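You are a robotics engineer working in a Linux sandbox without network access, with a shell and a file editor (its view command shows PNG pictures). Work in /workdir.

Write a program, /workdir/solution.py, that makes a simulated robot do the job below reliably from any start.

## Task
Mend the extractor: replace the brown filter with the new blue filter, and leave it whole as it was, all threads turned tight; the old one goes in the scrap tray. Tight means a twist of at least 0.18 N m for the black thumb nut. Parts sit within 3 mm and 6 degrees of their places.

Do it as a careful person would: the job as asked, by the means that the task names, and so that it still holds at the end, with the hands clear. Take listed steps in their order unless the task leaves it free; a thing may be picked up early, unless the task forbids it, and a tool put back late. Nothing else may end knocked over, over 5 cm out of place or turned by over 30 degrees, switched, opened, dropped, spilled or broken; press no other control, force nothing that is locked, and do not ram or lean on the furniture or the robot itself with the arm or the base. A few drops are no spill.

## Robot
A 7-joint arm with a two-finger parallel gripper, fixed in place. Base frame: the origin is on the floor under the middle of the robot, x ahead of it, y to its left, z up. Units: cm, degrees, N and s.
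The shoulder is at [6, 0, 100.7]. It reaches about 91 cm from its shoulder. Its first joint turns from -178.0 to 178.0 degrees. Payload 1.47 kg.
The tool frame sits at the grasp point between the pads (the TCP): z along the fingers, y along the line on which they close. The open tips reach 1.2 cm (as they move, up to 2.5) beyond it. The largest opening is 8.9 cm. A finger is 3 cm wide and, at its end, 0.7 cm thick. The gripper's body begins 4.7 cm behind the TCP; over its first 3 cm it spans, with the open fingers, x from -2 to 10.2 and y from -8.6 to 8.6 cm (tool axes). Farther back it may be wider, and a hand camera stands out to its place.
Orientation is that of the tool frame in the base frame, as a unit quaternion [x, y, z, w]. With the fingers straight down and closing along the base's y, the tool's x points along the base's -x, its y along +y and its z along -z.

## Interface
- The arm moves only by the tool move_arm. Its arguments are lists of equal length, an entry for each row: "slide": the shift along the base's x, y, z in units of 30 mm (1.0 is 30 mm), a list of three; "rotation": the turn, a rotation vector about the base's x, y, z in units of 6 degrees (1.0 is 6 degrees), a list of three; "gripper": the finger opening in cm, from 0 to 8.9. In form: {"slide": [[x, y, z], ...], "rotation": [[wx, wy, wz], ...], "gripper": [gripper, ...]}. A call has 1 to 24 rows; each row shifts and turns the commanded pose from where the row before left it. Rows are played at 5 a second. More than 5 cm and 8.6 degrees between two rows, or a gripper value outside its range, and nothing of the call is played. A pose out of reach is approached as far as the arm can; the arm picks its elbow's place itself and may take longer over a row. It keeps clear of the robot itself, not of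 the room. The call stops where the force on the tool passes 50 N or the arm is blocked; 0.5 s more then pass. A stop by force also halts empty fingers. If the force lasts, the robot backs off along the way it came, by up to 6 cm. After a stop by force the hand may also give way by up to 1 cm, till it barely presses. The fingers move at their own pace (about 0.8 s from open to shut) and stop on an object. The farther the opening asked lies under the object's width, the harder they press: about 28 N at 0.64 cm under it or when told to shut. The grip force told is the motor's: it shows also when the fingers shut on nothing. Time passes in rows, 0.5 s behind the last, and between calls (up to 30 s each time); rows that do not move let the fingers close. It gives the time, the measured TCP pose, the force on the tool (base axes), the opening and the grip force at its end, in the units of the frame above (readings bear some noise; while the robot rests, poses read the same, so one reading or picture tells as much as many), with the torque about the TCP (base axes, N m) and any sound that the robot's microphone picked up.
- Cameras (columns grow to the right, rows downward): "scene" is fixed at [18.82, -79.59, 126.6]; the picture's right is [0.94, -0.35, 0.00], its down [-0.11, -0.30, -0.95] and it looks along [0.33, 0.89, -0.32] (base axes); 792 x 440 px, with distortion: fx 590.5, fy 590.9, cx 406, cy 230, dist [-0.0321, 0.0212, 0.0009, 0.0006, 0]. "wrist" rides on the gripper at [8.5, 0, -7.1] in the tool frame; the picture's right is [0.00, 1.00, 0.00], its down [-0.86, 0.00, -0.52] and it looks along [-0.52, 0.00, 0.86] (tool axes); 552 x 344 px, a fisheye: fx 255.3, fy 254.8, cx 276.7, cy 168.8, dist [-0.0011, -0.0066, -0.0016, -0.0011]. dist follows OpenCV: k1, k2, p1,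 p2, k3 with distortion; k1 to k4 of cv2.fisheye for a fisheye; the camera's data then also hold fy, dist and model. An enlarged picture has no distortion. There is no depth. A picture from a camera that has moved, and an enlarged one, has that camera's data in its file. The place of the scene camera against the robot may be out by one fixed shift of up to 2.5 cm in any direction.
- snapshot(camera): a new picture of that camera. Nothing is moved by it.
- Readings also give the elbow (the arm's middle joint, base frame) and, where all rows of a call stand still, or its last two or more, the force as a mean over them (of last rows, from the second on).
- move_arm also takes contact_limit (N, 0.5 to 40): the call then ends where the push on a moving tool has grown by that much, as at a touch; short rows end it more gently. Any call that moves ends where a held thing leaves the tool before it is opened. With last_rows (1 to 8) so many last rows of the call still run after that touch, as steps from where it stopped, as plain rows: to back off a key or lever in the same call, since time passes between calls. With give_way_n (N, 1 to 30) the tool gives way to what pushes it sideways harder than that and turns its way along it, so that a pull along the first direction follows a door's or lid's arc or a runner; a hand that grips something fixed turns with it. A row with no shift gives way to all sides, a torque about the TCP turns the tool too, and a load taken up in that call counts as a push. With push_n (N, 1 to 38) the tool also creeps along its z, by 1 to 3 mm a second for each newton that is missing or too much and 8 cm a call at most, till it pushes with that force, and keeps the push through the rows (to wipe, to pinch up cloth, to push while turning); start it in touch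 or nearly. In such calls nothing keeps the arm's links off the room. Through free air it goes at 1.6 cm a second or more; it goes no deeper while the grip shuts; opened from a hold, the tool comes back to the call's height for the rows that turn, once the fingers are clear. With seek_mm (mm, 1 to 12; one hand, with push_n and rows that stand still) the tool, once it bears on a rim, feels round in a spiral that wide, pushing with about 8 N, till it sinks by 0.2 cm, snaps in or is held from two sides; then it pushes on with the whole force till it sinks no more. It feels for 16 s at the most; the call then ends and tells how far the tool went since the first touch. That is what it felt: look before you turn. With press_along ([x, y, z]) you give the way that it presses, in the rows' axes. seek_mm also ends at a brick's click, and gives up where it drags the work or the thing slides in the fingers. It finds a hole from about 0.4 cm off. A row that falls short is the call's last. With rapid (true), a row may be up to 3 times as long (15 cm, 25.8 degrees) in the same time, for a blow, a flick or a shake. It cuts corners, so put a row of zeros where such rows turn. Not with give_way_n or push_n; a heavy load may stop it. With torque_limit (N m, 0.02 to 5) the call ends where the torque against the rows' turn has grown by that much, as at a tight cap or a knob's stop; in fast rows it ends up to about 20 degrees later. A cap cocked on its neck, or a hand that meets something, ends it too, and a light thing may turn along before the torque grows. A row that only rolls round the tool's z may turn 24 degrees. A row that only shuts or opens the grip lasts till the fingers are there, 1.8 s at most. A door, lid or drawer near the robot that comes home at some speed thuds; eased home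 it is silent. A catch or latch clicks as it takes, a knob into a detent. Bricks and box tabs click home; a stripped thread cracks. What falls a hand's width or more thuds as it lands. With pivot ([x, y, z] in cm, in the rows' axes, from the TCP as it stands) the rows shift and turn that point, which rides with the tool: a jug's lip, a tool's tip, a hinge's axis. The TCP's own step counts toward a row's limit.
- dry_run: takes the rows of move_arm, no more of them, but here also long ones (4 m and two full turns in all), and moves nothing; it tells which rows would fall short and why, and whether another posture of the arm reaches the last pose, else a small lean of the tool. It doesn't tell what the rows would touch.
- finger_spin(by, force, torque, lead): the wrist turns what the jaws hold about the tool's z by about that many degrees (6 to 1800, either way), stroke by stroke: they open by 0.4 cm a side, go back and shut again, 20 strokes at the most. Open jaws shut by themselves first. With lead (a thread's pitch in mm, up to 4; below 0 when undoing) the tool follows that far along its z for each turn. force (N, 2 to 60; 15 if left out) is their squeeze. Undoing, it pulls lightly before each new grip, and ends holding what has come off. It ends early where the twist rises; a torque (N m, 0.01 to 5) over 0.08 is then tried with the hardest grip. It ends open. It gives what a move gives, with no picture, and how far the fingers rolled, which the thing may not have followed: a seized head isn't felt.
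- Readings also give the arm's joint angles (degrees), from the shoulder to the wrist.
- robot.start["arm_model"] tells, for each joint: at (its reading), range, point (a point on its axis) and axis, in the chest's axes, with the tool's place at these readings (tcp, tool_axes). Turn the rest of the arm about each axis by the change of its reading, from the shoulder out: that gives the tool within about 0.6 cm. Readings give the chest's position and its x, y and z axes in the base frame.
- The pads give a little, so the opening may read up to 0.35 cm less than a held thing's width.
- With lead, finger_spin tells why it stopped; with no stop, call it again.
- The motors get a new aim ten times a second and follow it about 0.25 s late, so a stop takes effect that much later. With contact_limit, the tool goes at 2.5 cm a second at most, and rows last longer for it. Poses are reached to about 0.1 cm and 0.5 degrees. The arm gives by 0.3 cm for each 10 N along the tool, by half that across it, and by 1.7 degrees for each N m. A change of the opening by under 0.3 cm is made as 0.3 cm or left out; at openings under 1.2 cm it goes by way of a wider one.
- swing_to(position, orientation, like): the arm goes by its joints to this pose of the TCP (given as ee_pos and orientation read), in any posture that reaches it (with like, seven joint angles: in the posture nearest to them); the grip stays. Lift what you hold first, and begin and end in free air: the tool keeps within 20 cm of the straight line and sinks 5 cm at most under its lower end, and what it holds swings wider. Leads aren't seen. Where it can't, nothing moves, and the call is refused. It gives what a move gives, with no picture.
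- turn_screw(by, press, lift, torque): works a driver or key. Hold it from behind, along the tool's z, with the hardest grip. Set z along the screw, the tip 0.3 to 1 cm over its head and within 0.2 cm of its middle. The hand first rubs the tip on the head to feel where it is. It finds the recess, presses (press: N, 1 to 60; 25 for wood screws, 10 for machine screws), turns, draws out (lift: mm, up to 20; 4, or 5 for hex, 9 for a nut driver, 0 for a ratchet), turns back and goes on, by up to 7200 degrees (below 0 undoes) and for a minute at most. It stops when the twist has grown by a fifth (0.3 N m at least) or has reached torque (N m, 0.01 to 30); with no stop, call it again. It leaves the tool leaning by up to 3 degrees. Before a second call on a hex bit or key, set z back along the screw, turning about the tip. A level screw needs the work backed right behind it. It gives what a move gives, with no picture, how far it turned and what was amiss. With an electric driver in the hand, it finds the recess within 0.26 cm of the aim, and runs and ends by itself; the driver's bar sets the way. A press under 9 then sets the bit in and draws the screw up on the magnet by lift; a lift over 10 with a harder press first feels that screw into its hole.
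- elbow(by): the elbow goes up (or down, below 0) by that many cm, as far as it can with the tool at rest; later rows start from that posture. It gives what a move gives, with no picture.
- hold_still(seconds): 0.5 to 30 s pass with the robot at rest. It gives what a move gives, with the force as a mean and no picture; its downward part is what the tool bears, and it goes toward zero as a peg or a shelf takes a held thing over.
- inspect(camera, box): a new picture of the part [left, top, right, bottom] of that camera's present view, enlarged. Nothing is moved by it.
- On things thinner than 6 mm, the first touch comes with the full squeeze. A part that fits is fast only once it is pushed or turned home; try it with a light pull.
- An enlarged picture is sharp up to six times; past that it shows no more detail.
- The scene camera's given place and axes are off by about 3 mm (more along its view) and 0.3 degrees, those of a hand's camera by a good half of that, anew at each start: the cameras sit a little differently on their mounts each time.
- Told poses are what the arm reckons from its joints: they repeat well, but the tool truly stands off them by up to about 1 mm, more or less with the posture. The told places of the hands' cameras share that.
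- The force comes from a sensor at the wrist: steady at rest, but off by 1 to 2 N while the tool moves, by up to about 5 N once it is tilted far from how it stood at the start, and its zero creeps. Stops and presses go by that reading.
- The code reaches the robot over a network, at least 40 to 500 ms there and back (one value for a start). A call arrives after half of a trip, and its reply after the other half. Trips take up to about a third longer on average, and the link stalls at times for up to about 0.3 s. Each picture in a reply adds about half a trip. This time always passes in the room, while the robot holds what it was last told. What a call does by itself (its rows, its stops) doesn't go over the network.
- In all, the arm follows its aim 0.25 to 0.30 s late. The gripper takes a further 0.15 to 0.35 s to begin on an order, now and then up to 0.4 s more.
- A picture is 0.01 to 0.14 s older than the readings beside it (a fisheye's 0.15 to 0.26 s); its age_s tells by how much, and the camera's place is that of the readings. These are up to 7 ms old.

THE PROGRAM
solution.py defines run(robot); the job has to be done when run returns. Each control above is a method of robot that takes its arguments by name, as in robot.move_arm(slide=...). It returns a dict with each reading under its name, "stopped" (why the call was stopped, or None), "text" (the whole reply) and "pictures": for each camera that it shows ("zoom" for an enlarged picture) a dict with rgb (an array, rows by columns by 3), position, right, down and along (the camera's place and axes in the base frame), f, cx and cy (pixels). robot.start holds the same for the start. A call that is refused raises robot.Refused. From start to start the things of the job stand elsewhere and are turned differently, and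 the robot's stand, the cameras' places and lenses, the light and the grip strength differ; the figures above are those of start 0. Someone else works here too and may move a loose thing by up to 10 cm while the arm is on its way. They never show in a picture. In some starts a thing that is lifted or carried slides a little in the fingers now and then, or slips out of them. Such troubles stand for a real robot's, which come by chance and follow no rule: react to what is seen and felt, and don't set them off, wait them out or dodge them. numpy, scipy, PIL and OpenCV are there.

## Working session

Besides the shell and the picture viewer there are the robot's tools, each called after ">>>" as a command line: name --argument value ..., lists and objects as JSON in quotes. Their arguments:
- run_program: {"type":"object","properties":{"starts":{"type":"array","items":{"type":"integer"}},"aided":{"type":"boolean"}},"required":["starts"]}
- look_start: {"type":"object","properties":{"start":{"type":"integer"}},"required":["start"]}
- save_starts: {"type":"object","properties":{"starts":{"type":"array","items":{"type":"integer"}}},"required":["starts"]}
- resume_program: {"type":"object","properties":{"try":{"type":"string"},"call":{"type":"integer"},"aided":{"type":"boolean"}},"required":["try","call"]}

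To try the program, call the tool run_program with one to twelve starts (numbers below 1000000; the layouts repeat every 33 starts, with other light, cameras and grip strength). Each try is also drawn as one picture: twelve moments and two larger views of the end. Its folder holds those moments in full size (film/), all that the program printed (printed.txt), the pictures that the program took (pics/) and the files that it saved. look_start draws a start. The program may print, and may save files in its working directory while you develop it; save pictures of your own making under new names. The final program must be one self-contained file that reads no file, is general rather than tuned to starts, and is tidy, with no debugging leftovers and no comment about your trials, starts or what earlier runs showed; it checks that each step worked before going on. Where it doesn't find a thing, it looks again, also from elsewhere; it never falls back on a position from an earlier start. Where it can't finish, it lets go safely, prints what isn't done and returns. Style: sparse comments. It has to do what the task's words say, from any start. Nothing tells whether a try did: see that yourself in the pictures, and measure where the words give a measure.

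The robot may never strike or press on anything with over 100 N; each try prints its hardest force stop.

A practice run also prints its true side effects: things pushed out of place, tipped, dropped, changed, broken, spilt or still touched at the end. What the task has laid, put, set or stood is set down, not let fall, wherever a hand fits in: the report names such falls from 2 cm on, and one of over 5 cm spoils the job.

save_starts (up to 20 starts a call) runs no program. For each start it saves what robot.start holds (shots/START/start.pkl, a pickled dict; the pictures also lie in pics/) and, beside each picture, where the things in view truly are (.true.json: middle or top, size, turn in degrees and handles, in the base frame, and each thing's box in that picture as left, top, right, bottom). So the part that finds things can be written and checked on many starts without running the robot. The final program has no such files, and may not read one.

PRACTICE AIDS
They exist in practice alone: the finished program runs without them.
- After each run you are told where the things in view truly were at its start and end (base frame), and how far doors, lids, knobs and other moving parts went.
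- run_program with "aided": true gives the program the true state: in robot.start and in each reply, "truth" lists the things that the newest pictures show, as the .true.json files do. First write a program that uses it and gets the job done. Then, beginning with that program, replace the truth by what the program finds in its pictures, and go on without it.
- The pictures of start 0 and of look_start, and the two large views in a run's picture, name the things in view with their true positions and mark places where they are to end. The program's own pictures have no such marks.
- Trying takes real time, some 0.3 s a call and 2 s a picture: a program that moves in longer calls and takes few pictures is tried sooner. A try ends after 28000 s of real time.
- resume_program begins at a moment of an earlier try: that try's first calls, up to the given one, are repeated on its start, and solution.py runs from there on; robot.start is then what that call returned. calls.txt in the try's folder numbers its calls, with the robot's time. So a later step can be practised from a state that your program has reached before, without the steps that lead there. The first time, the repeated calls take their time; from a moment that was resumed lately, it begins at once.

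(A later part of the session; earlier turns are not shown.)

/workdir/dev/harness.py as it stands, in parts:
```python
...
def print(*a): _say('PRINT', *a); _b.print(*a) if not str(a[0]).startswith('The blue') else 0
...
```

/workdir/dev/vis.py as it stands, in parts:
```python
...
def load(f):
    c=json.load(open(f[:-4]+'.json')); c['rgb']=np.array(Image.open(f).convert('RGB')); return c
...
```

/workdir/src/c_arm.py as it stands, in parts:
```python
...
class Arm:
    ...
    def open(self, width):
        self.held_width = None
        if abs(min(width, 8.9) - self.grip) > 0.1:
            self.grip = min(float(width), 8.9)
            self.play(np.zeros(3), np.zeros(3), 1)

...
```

View /workdir/runs/029_start54/film.png

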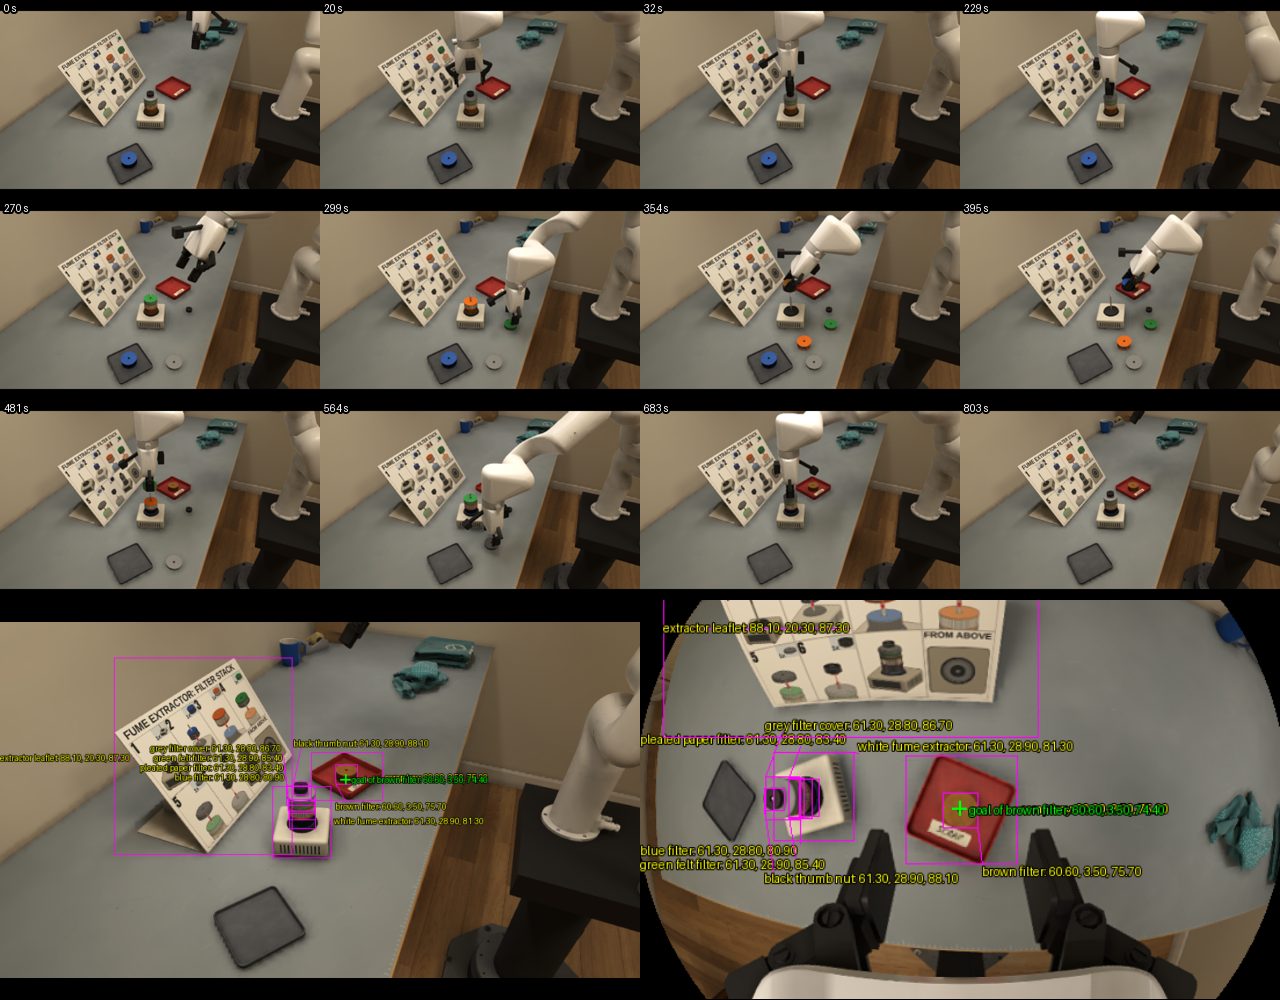

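View /workdir/runs/029_start56/film.png

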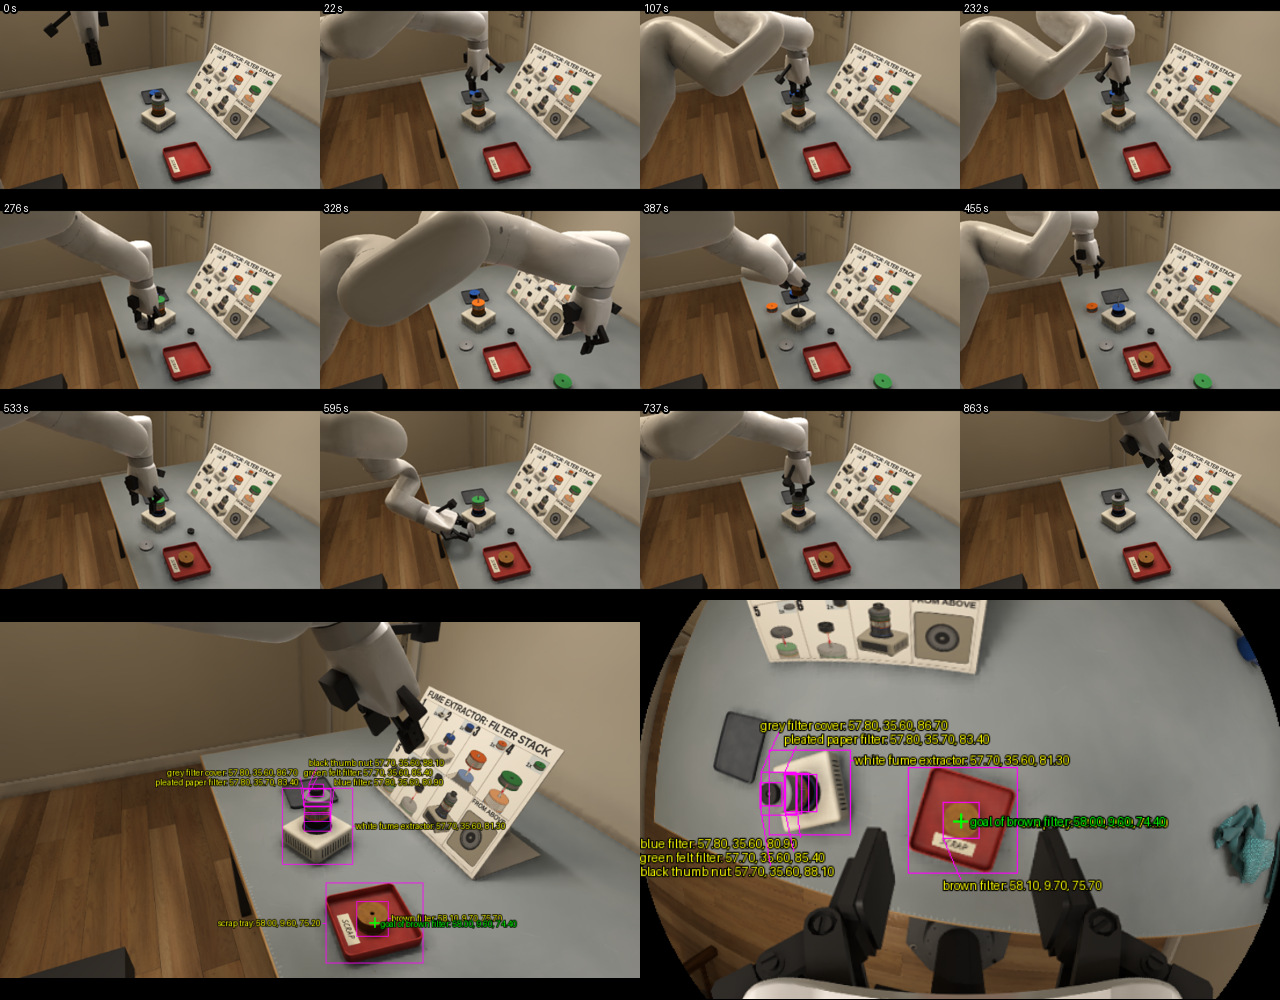

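```bash
cd /workdir && for s in 54 56; do echo "== $s"; awk '$2>245 && $2<300' runs/029_start$s/calls.txt | tr '\n' ';'; echo; ls runs/029_start$s/pics | grep png | tr '\n' ' '; echo; done; for d in runs/028_start* runs/029_start*; do echo -n "$d $(grep -c swing_to $d/calls.txt) $(wc -l < $d/calls.txt) $(ls $d/pics | grep -c png); "; done
```

```text
== 54
38 245.9 s move_arm;39 247.4 s move_arm;40 248.8 s move_arm;41 250.9 s move_arm;42 253.0 s move_arm;43 255.0 s move_arm;44 255.1 s inspect;45 256.1 s move_arm;46 259.1 s move_arm;47 260.9 s move_arm;48 263.1 s move_arm;49 263.1 s inspect;50 264.5 s move_arm;51 266.4 s move_arm;52 267.8 s move_arm;53 269.6 s move_arm;54 269.7 s snapshot;55 269.9 s inspect;56 271.3 s move_arm;57 273.7 s move_arm;58 273.7 s inspect;59 274.9 s move_arm;60 278.4 s move_arm;61 280.2 s move_arm;62 283.0 s move_arm;63 283.0 s inspect;64 284.4 s move_arm;65 286.4 s move_arm;66 287.9 s move_arm;67 291.3 s move_arm;68 291.3 s inspect;69 293.6 s move_arm;70 295.5 s move_arm;71 296.9 s move_arm;72 298.3 s move_arm;73 299.4 s move_arm;
000_scene.png 000_wrist.png 003_wrist.png 006_wrist.png 008_wrist.png 011_wrist.png 013_zoom.png 017_zoom.png 019_zoom.png 022_zoom.png 026_zoom.png 039_zoom.png 045_zoom.png 054_zoom.png 059_zoom.png 065_wrist.png 066_zoom.png 069_zoom.png 074_zoom.png 080_zoom.png 089_zoom.png 094_zoom.png 100_zoom.png 108_wrist.png 111_zoom.png 116_zoom.png 122_zoom.png 129_wrist.png 130_zoom.png 136_zoom.png 141_zoom.png 145_zoom.png 146_zoom.png 154_zoom.png 160_zoom.png 165_zoom.png 168_zoom.png 169_zoom.png 179_zoom.png 184_zoom.png 189_zoom.png 193_zoom.png 194_zoom.png 204_zoom.png 209_zoom.png 239_zoom.png 243_zoom.png 248_zoom.png 252_zoom.png 253_zoom.png 263_zoom.png 269_zoom.png 274_zoom.png 277_zoom.png 278_zoom.png 292_zoom.png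 294_wrist.png 295_zoom.png 
== 56
33 246.4 s move_arm;34 246.6 s inspect;35 249.1 s move_arm;36 251.1 s move_arm;37 252.7 s move_arm;38 254.2 s move_arm;39 256.2 s move_arm;40 258.6 s move_arm;41 260.8 s move_arm;42 261.0 s inspect;43 262.4 s move_arm;44 265.6 s move_arm;45 268.0 s move_arm;46 270.4 s move_arm;47 270.6 s inspect;48 272.2 s move_arm;49 274.4 s move_arm;50 276.1 s move_arm;51 279.7 s move_arm;52 279.9 s inspect;53 282.4 s move_arm;54 284.4 s move_arm;55 285.9 s move_arm;56 287.5 s move_arm;57 290.2 s move_arm;58 292.4 s move_arm;59 292.6 s inspect;60 294.0 s move_arm;61 295.2 s move_arm;62 299.0 s move_arm;
000_scene.png 000_wrist.png 003_wrist.png 006_wrist.png 008_wrist.png 011_wrist.png 013_zoom.png 016_zoom.png 018_zoom.png 021_zoom.png 025_zoom.png 037_zoom.png 043_zoom.png 052_zoom.png 057_zoom.png 063_zoom.png 071_zoom.png 077_zoom.png 083_zoom.png 092_zoom.png 097_zoom.png 103_zoom.png 111_wrist.png 114_zoom.png 120_zoom.png 125_zoom.png 133_wrist.png 134_zoom.png 139_zoom.png 144_zoom.png 148_zoom.png 149_zoom.png 157_zoom.png 163_zoom.png 168_zoom.png 171_zoom.png 172_zoom.png 181_zoom.png 186_zoom.png 192_zoom.png 195_zoom.png 196_zoom.png 206_zoom.png 212_zoom.png 217_zoom.png 221_wrist.png 222_zoom.png 227_zoom.png 251_zoom.png 256_zoom.png 260_zoom.png 261_zoom.png 269_zoom.png 274_zoom.png 281_zoom.png 284_zoom.png 285_zoom.png 298_zoom.png 300_wrist.png 301_zoom.png 
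runs/028_start40 1 245 55; runs/028_start41 1 243 55; runs/028_start42 1 251 58; runs/028_start43 1 246 58; runs/028_start44 1 251 59; runs/028_start45 1 244 58; runs/028_start46 1 248 55; runs/028_start47 1 238 55; runs/028_start48 1 239 55; runs/028_start49 1 238 55; runs/028_start50 1 251 56; runs/028_start51 1 241 55; runs/029_start52 1 237 55; runs/029_start53 1 247 55; runs/029_start54 2 269 58; runs/029_start55 1 250 57; runs/029_start56 1 273 60; runs/029_start57 1 242 55; runs/029_start58 1 239 55; runs/029_start59 2 243 55; runs/029_start60 1 247 58; runs/029_start61 1 244 55; runs/029_start62 1 243 55; runs/029_start63 1 237 55; 
```

```bash
cd /workdir && cat > /tmp/sheet.py <<'EOF'
import sys
from PIL import Image, ImageDraw
out=sys.argv[1]; files=sys.argv[2:]
W,H=300,220; n=5
im=Image.new('RGB',(W*n,H*((len(files)+n-1)//n)))
for i,f in enumerate(files):
    p=Image.open(f).convert('RGB'); p.thumbnail((W,H)); im.paste(p,(W*(i%n),H*(i//n)))
    ImageDraw.Draw(im).text((W*(i%n)+2,H*(i//n)+2),f.split('start')[1].replace('/pics/',' '),fill=(255,255,0))
im.save(out)
EOF
a=runs/029_start54/pics; b=runs/029_start56/pics
python3 /tmp/sheet.py /tmp/s1.png $a/054_zoom.png $a/059_zoom.png $a/065_wrist.png $a/066_zoom.png $a/069_zoom.png $a/204_zoom.png $a/209_zoom.png $a/239_zoom.png $a/243_zoom.png $a/248_zoom.png $b/052_zoom.png $b/057_zoom.png $b/063_zoom.png $b/071_zoom.png $b/206_zoom.png $b/212_zoom.png $b/217_zoom.png $b/221_wrist.png $b/222_zoom.png $b/227_zoom.png
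for d in runs/028_start* runs/029_start*; do echo -n "${d##*start}: wrist $(ls $d/pics | grep -c wrist.png) zoom $(ls $d/pics | grep -c zoom.png); "; done
```

```text
40: wrist 8 zoom 46; 41: wrist 8 zoom 46; 42: wrist 11 zoom 46; 43: wrist 9 zoom 48; 44: wrist 9 zoom 49; 45: wrist 9 zoom 48; 46: wrist 8 zoom 46; 47: wrist 8 zoom 46; 48: wrist 8 zoom 46; 49: wrist 8 zoom 46; 50: wrist 8 zoom 47; 51: wrist 8 zoom 46; 52: wrist 8 zoom 46; 53: wrist 8 zoom 46; 54: wrist 9 zoom 48; 55: wrist 8 zoom 48; 56: wrist 9 zoom 50; 57: wrist 8 zoom 46; 58: wrist 8 zoom 46; 59: wrist 8 zoom 46; 60: wrist 9 zoom 48; 61: wrist 8 zoom 46; 62: wrist 8 zoom 46; 63: wrist 8 zoom 46; 
```

View /tmp/s1.png

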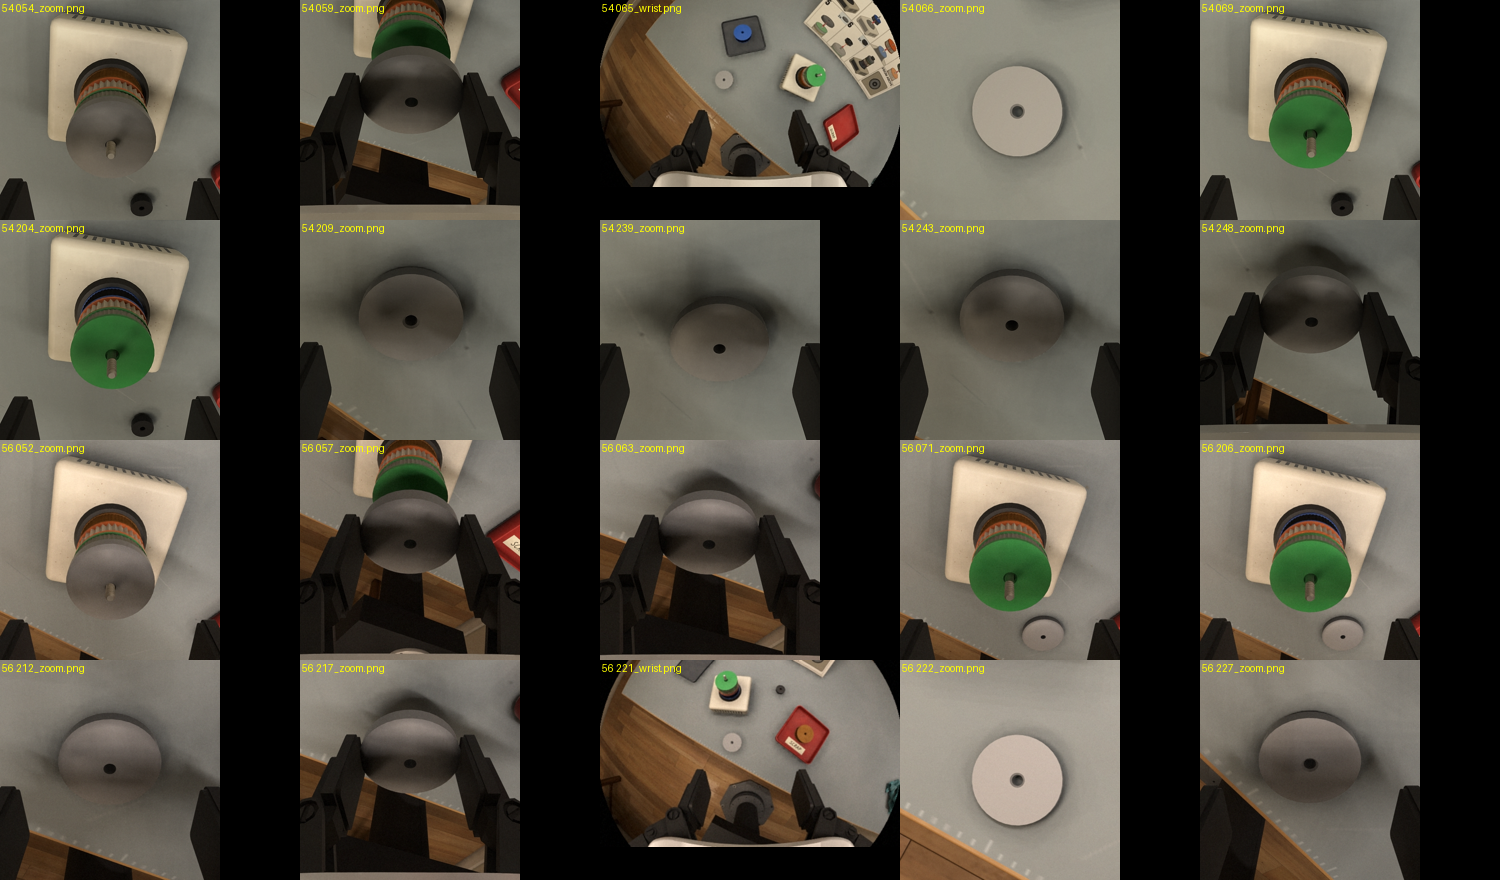

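```bash
cd /workdir && for d in runs/028_start40 runs/028_start42 runs/028_start43 runs/028_start44 runs/028_start45 runs/028_start50 runs/029_start55 runs/029_start60; do echo "${d##*start}: $(ls $d/pics | grep png | sed 's/_zoom.png//; s/_wrist.png/W/; s/_scene.png/S/' | tr '\n' ' ')"; done
cat > /tmp/sheet2.py <<'EOF'
import sys,glob
from PIL import Image, ImageDraw
d=sys.argv[1]; out=sys.argv[2]
files=sorted(glob.glob(d+'/pics/*.png'))[8:]
W,H=150,150; n=11
im=Image.new('RGB',(W*n,H*((len(files)+n-1)//n)))
for i,f in enumerate(files):
    p=Image.open(f).convert('RGB'); p.thumbnail((W,H)); im.paste(p,(W*(i%n),H*(i//n)))
    ImageDraw.Draw(im).text((W*(i%n)+2,H*(i//n)+2),d[-2:]+' '+f.split('/')[-1][:5],fill=(255,255,0))
im.save(out)
EOF
for d in runs/028_start42 runs/028_start43 runs/028_start44 runs/028_start45 runs/028_start50 runs/029_start55 runs/029_start60; do python3 /tmp/sheet2.py $d /tmp/t${d: -2}.png; done
```

```text
40: 000S 000W 003W 006W 008W 011W 013 016 018 021 025 040 046 055 060 066 073 079 084 093 101 106 114W 117 123 128 136W 137 142 148 152 153 162 168 173 178 179 187 194 199 203 204 214 219 225 228 229 239 244 249 253 254 268 270W 271 
42: 000S 000W 004W 006W 009W 011W 014W 016W 019W 021 024 026 029 033 045 051 060 065 072 080 086 092 101 108 114 122W 126 132 138 146W 147 152 158 161 162 173 179 184 189 190 198 205 210 213 214 222 228 233 236 237 246 251 256 259 260 276 278W 279 
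43: 000S 000W 003W 006W 008W 011W 013 016 018 021 025 038 044 053 059 065 073 078 084 092 098 103 111W 115 121 126 134W 135 140 146 149 150 159 164 169 173 174 182 187 191W 192 196 201 204 205 215 220 226 229 230 238 243 249 252 253 268 270W 271 
44: 000S 000W 003W 006W 009W 011W 014 016 019 021 025 038 044 053 058 064 072 079 085 094 101 107 115W 118 124 129 137W 138 143 150 154 155 163 169 174 177 178 187 192 197 201 202 211 216 220W 221 222 226 232 235 236 247 252 257 261 262 275 277W 278 
45: 000S 000W 004W 006W 009W 011W 014 016 019 021 025 038 044 053 059 064 070W 071 072 076 081 087 096 101 108 116W 119 124 130 137W 138 144 149 153 154 163 169 176 180 181 190 196 201 204 205 214 220 225 229 230 238 243 250 253 254 269 271W 272 
50: 000S 000W 003W 006W 008W 011W 013 016 018 021 025 037 043 052 057 063 071 076 082 091 097 103 111W 114 122 127 135W 136 141 146 150 151 159 165 172 175 176 187 192 198 205 208 209 219 224 232 235 236 244 249 255 258 259 274 276W 277 
55: 000S 000W 003W 006W 008W 011W 013 017 019 022 026 039 045 054 059 065 073 078 084 092 099 104 112W 115 121 126 134W 135 140 146 149 150 159 164 169 173 174 184 189 195 200 205 209 210 219 224 232 235 236 244 249 255 258 259 272 274W 275 
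60: 000S 000W 004W 006W 009W 011W 014 017 019 022 026 038 044 053 058 064 072 077 083 092 097 103 110W 114 121 127 134W 135 141 147 150 151 160 165 169W 170 174 179 182 183 193 198 204 207 208 216 222 228 231 232 242 247 252 255 256 271 273W 274 
```

View /tmp/t43.png

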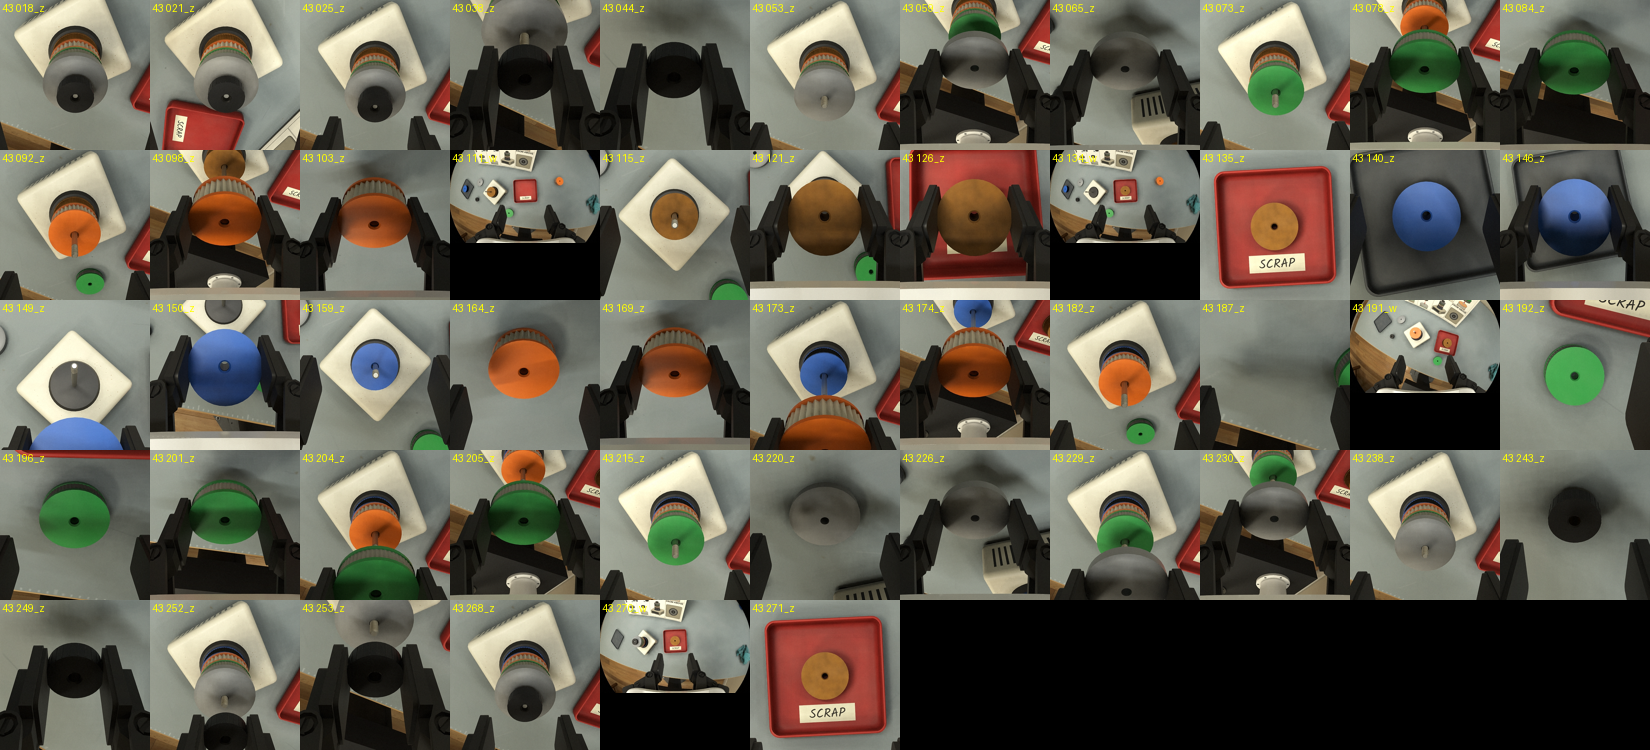

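View /tmp/t44.png

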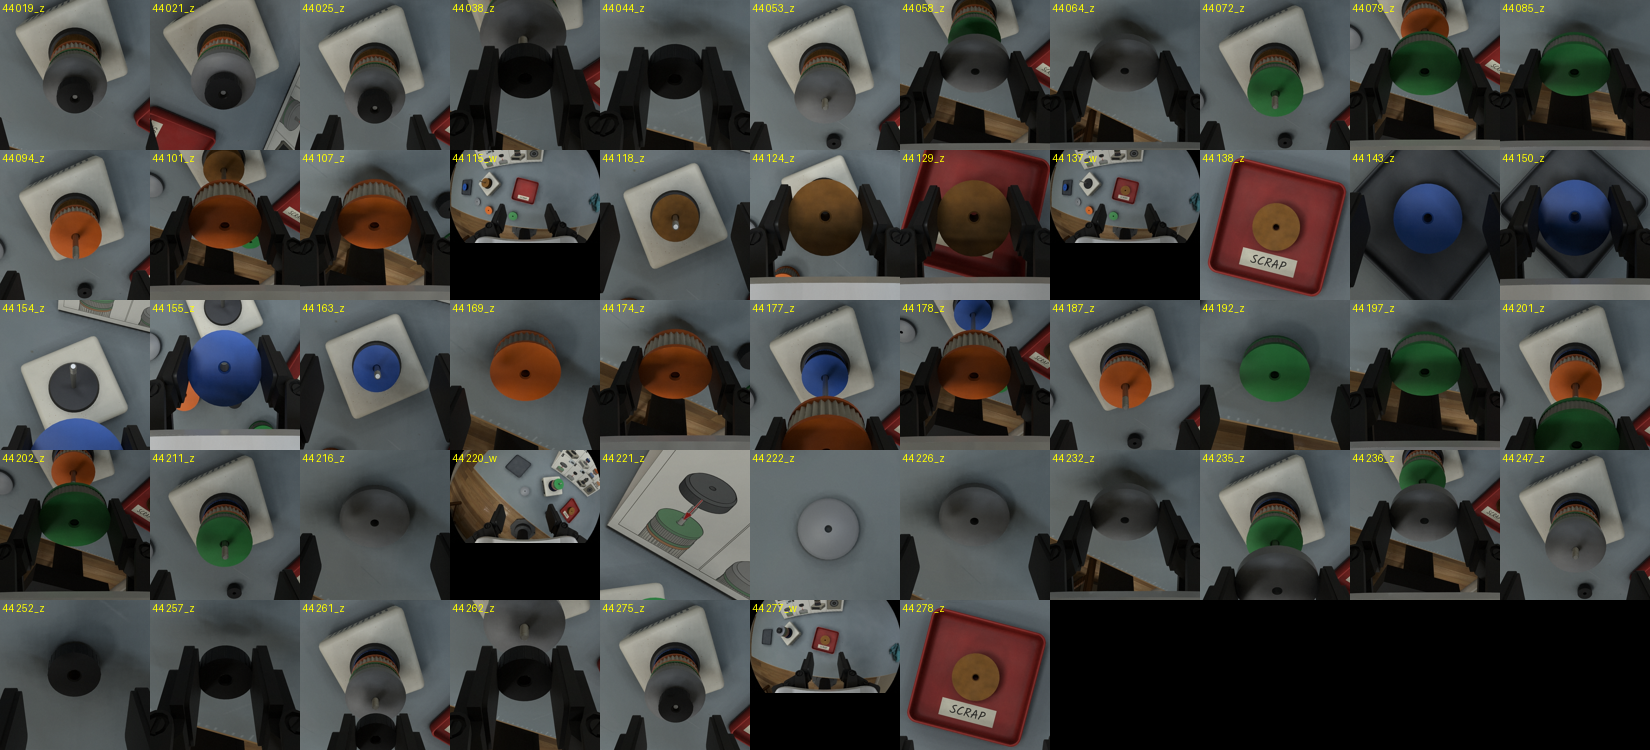

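View /tmp/t45.png

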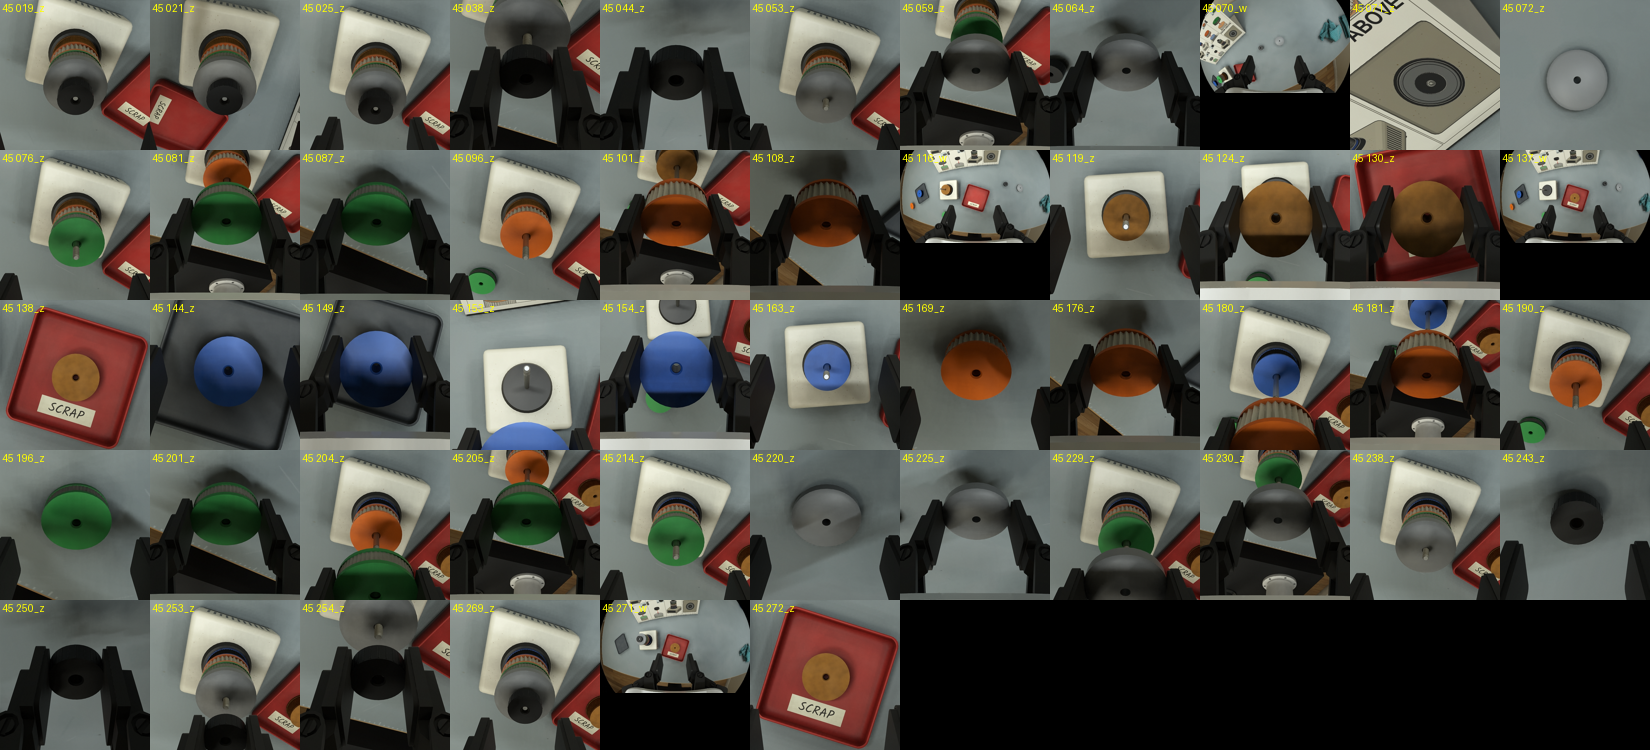

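View /tmp/t60.png

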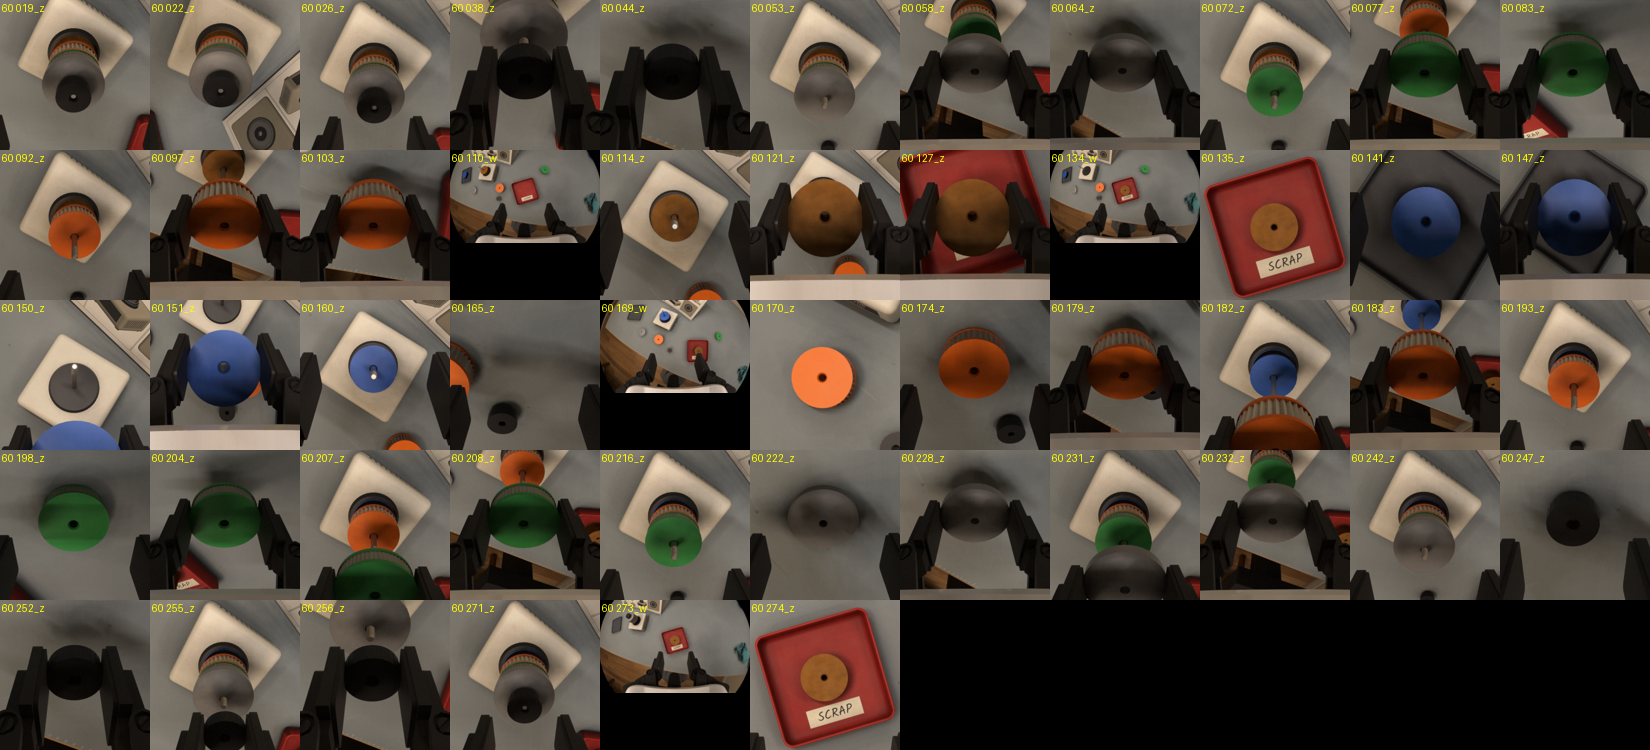

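View /tmp/t55.png

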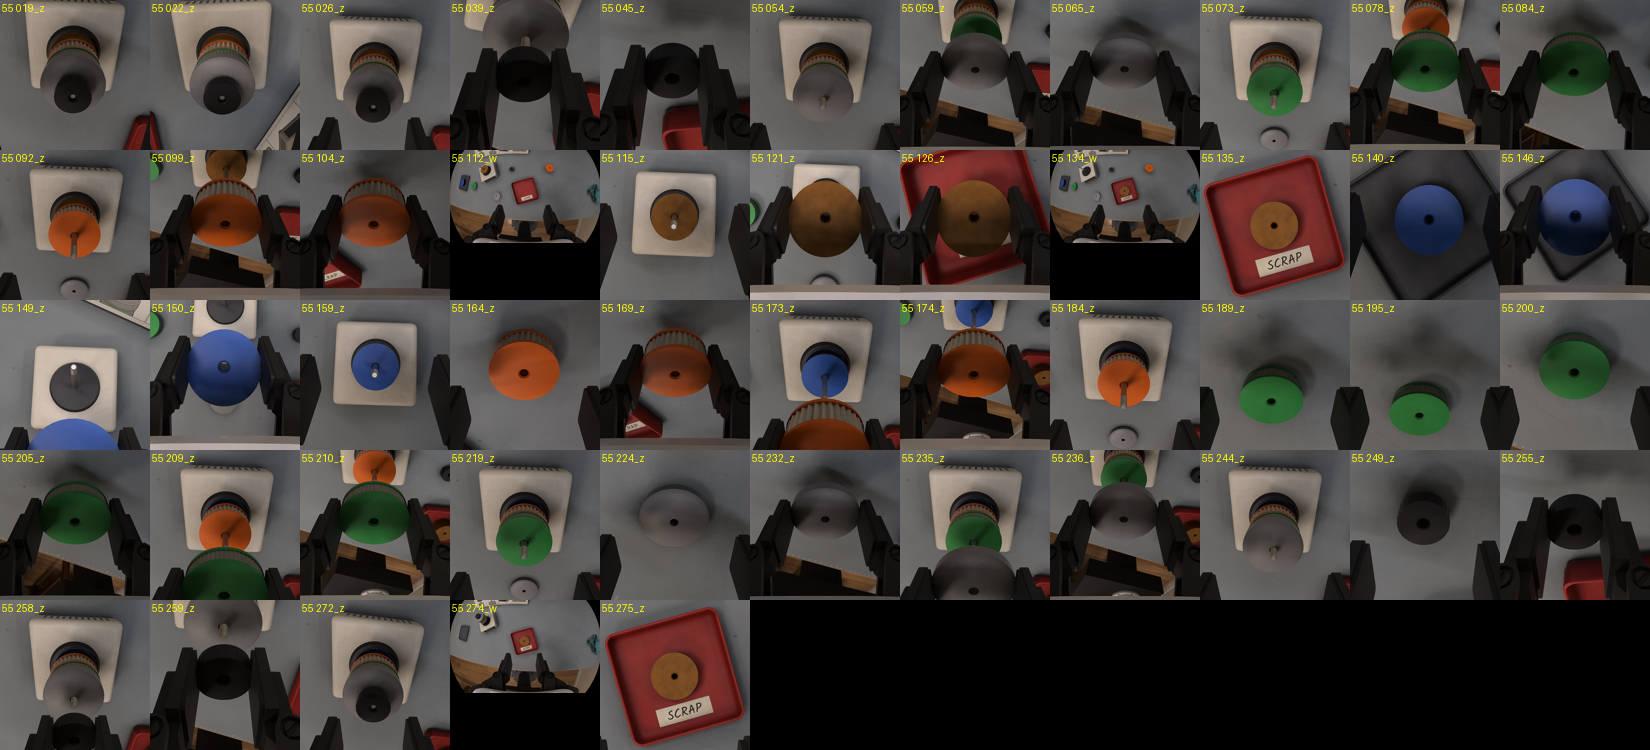

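```bash
cd /workdir && grep -n "inspect" runs/029_start55/calls.txt | sed -n 28,38p; python3 - <<'EOF'
import json
for k in (184,189,195,200,205):
    d=json.load(open(f'/workdir/runs/029_start55/pics/{k}_zoom.json'))
    print(k,{a:d[a] for a in d if a in('position','along','f')})
EOF
awk '$1>=163 && $1<=188' runs/029_start55/calls.txt | tr '\n' ';'; echo; sed -n 400,600p solution.py
```

```text
153:153 466.1 s inspect
154:154 466.4 s inspect
164:164 481.7 s inspect
169:169 490.3 s inspect
174:174 499.4 s inspect
179:179 508.6 s inspect
184:184 516.0 s inspect
187:187 520.8 s inspect
188:188 521.0 s inspect
197:197 534.0 s inspect
202:202 543.2 s inspect
184 {'position': [72.85, 33.03, 101.15], 'along': [-0.4647, -0.2298, -0.8551], 'f': 632.5}
189 {'position': [61.51, 47.52, 87.77], 'along': [-0.3947, -0.3395, -0.8538], 'f': 675.1}
195 {'position': [58.92, 45.77, 87.77], 'along': [-0.3933, -0.3426, -0.8533], 'f': 675.1}
200 {'position': [55.71, 41.74, 87.77], 'along': [-0.4408, -0.2687, -0.8564], 'f': 674.3}
205 {'position': [55.76, 41.75, 87.56], 'along': [-0.4466, -0.2737, -0.8518], 'f': 519.0}
163 481.6 s move_arm;164 481.7 s inspect;165 483.0 s move_arm;166 485.1 s move_arm;167 486.7 s move_arm;168 490.1 s move_arm;169 490.3 s inspect;170 492.9 s move_arm;171 494.2 s move_arm;172 495.8 s move_arm;173 499.2 s move_arm;174 499.4 s inspect;175 502.1 s move_arm;176 503.4 s move_arm;177 505.0 s move_arm;178 508.5 s move_arm;179 508.6 s inspect;180 509.9 s move_arm;181 512.5 s move_arm;182 514.4 s move_arm;183 515.8 s move_arm;184 516.0 s inspect;185 518.4 s move_arm;186 520.7 s move_arm;187 520.8 s inspect;188 521.0 s inspect;
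def face_likeness(view, part, fit):
    spin = np.exp(2j * np.pi * np.linspace(0, 1, 32, endpoint=False))
    side = np.cross(fit.axis, [1, 0, 0])
    side /= np.linalg.norm(side)
    ring = spin.real[:, None] * side + spin.imag[:, None] * np.cross(fit.axis, side)
    top = fit.point + part.height * fit.axis
    face, around = view.sample(view.project(top + np.array([0.65 * ring, 1.8 * ring]) * part.radius))
    return float(likeness(part, np.median(face, 0), np.percentile(around[:, 0], 80) + 1))


# ---------------------------------------------------------------- the arm

def hand(yaw, tilt=0.0):
    """Fingers down and leaning forward by tilt, with the camera toward yaw."""
    return Rotation.from_euler("ZYX", [yaw, -tilt, 180], degrees=True)


def tip_reach(width):
    return np.interp(width, [0, 3, 4, 5.6, 6.5, 7.5, 8.9], [2.44, 2.5, 2.43, 2.2, 2.02, 1.76, 1.23])


def stretch(place, pose):
    """How far the wrist is from the shoulder."""
    axis = pose.apply(UP)
    flange = place - 24.7 * axis - SHOULDER
    along = flange @ axis
    return np.hypot(np.linalg.norm(flange - along * axis) - 7.6, along)


def grasp_offset(part, yaw, tilt):
    """From the middle of a part's underside to the TCP that holds it."""
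    tip, sin, cos = tip_reach(2 * part.radius), np.sin(np.radians(tilt)), np.cos(np.radians(tilt))
    return (part.bite + tip * cos + 1.5 * abs(sin)) * UP - max(tip * sin - 1.5 * cos - 0.2, 0) * heading(yaw)


def wrist_points(place, pose):
    """Points on the underside of the wrist joint, which lies off the tool's axis on the robot's side."""
    axis = pose.apply(UP)
    flange = place - 24.7 * axis
    aside = np.cross(axis, np.cross(axis, heading(azimuth(flange))))
    ball = [-UP] + [0.7 * (heading(angle) - UP) for angle in range(0, 360, 60)]
    return flange + 7.6 * aside / np.linalg.norm(aside) + 6.5 * np.array(ball)


def hand_points(width):
    """Points on the fingers, the camera, the palm and its shaft, in the tool frame."""
    side = [(x, width / 2 + out, z) for x in (-1.5, 0, 1.5)
            for out, z in ((0.5, tip_reach(width)), (1.8, 0), (3.2, -2.5))]
    side += [(x, y, -4.7) for x, y in ((-2, 4), (2, 4), (-2, 8.6), (2, 8.6), (7, 2), (10.2, 1), (10.2, 3))]
    side += [(11, 2, -7), (11, 2, -9.5)]
    side += [(x, y, z) for x, y in ((-5.5, 1), (-4, 4), (0, 5.5), (4, 4), (5.5, 1))
             for z in (-10, -14, -18, -22, -26, -30)]
    return np.vstack([side, np.array(side) * [1, -1, 1]])


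class Arm:
    """The robot's controls with its latest readings."""

    def __init__(self, robot):
        self.robot = robot
        self.mount = np.zeros(6)
        self.held_width = None
        self.note(robot.start)
        self.grip = min(self.width, 8.9)
        self.lens = robot.start["pictures"]["wrist"], self.place, self.pose

    def note(self, reply):
        self.place = np.array(reply["ee_pos"], float)
        self.pose = Rotation.from_quat(reply["orientation"])
        self.width, self.joints = reply["width"], reply["joint angles"]

    def ask(self, control, **arguments):
        try:
            return getattr(self.robot, control)(**arguments)
        except self.robot.Refused as refusal:
            raise Refusal(f"{control} was refused: {refusal}") from refusal

    def call(self, control, **arguments):
        """Tells why the motion was stopped, if it was."""
        reply = self.ask(control, **arguments)
        self.note(reply)
        if self.held_width and self.width < self.held_width - 0.7:
            self.held_width = None
            raise Trouble("the part slipped out of the fingers")
        return reply["stopped"]

    def play(self, shift, turn, count, **options):
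        """Spreads a shift and a turn over rows, and lets the arm come to rest."""
        rows = [(np.asarray(shift) / count / 3, np.asarray(turn) / count / 6)] * count
        rows.append((np.zeros(3), np.zeros(3)))
        for first in range(0, len(rows), 24):
            slides, turns = np.array(rows[first:first + 24]).transpose(1, 0, 2).tolist()
            stopped = self.call("move_arm", slide=slides, rotation=turns,
                                gripper=[self.grip] * len(slides), **options)
            if stopped:
                return stopped
        return None

    def feel(self, place, pose=None, step=0.5, **options):
        """Goes toward a pose; tells why it stopped short, if it did."""
        turn = np.zeros(3) if pose is None else (pose * self.pose.inv()).as_rotvec(degrees=True)
        rows = max(np.linalg.norm(place - self.place) / step, np.linalg.norm(turn) / 8, 1)
        return self.play(place - self.place, turn, int(np.ceil(rows)), **options)

    def move(self, place, pose=None, step=3.0, **options):
        stopped = self.feel(place, pose, step, **options)
        if stopped or np.linalg.norm(place - self.place) > 1.0:
            raise Trouble(f"the hand did not get to {place.round(1)}: {stopped or 'out of reach'}")

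    def align(self, place, pose):
        for _ in range(3):
            self.move(place, pose, step=2.0)
            if np.linalg.norm(place - self.place) < 0.08 and (pose * self.pose.inv()).magnitude() < 0.012:
                return

    def unroll(self):
        """Turns the last joint back to the middle of its range."""
        angle = -self.joints[6]
        if abs(angle) > 20:
            self.play(np.zeros(3), angle * self.pose.apply(UP), int(np.ceil(abs(angle) / 20)))

    def spin(self, angle, **options):
        """Turns the nut between the fingers along its thread."""
        self.held_width = None
        stopped = self.call("finger_spin", by=angle, force=25, lead=float(np.sign(angle)) * PITCH_MM, **options)
        self.grip = self.width
        return stopped or ""

    def press(self, force, rows=4, **options):
        return self.play(np.zeros(3), np.zeros(3), rows, push_n=force, press_along=[0, 0, -1], **options)

    def open(self, width):
        self.held_width = None
        if abs(min(width, 8.9) - self.grip) > 0.1:
            self.grip = min(float(width), 8.9)
            self.play(np.zeros(3), np.zeros(3), 1)

    def close(self, width, give):
        self.grip = 0.0
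        self.play(np.zeros(3), np.zeros(3), 2)
        if abs(self.width - width) > give:
            raise Trouble(f"the fingers closed to {self.width} cm instead of {width:.1f}")
        self.held_width = self.width

    def swing(self, place, pose):
        """Goes by the joints into the plain posture; a refused way may be found on another try."""
        plain = [float(azimuth(place)), 0, 0, 100, 0, 60, 0]
        for rise in (0, 1, 2, 3):
            try:
                stopped = self.call("swing_to", position=(place + rise * UP).tolist(),
                                    orientation=pose.as_quat().tolist(), like=plain)
            except Refusal:
                continue
            if not stopped:
                return
        raise Trouble("the arm could not swing into its plain posture")

    def camera(self):
        data, place, pose = self.lens
        turn = self.pose * pose.inv()
        moved = {key: turn.apply(np.array(data[key])) for key in ("right", "down", "along")}
        moved["position"] = self.place + turn.apply(data["position"] - place)
        return Camera({**data, **moved}, self.mount)

    def look(self, point=None, reach=5.0):
        """The hand camera's picture, enlarged around the point if one is given and in view."""
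        if point is not None:
            camera = self.camera()
            height, width = camera.data["rgb"].shape[:2]
            middle, half = camera.project(point), reach * camera.scale(point)
            box = np.r_[middle - half, middle + half].clip(0, [width, height] * 2).astype(int)
            if min(box[2:] - box[:2]) > 20:
                return View(self.ask("inspect", camera="wrist", box=box.tolist())["pictures"]["zoom"], self.mount)
        return View(self.ask("snapshot", camera="wrist")["pictures"]["wrist"], self.mount)


# ---------------------------------------------------------------- the job

class Job:
    def __init__(self, robot):
        self.arm = Arm(robot)
        self.bench = USUAL_BENCH
        self.rod = self.tray = None
        self.turn = 0.0
        self.stack = [BROWN, PAPER, FELT, COVER, NUT]
        self.loose, self.strayed = {}, set()
        self.scrapped = self.unseated = self.tight = self.done = False
        self.part = self.held = self.hold = None
        self.tilt = 0
        self.map = Grid((45, 15), 80, 0.5)
        self.bare = np.zeros(self.map.x.shape, bool)
        self.tall = np.zeros(self.map.x.shape)

    # ---- room to move

    def heights(self, points, skip):
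        """How high things stand at these points, leaving out the parts in skip."""
        from_rod = abs(turned(-self.turn * UP).apply(points - self.rod)[:, :2])
        discs = [(place, part.radius + 0.5, part.height + 0.5) for part, place in self.loose.items()
                 if part not in skip]
        discs.append((self.tray, 0.6 * TRAY_SIDE, TRAY_RIM))
```

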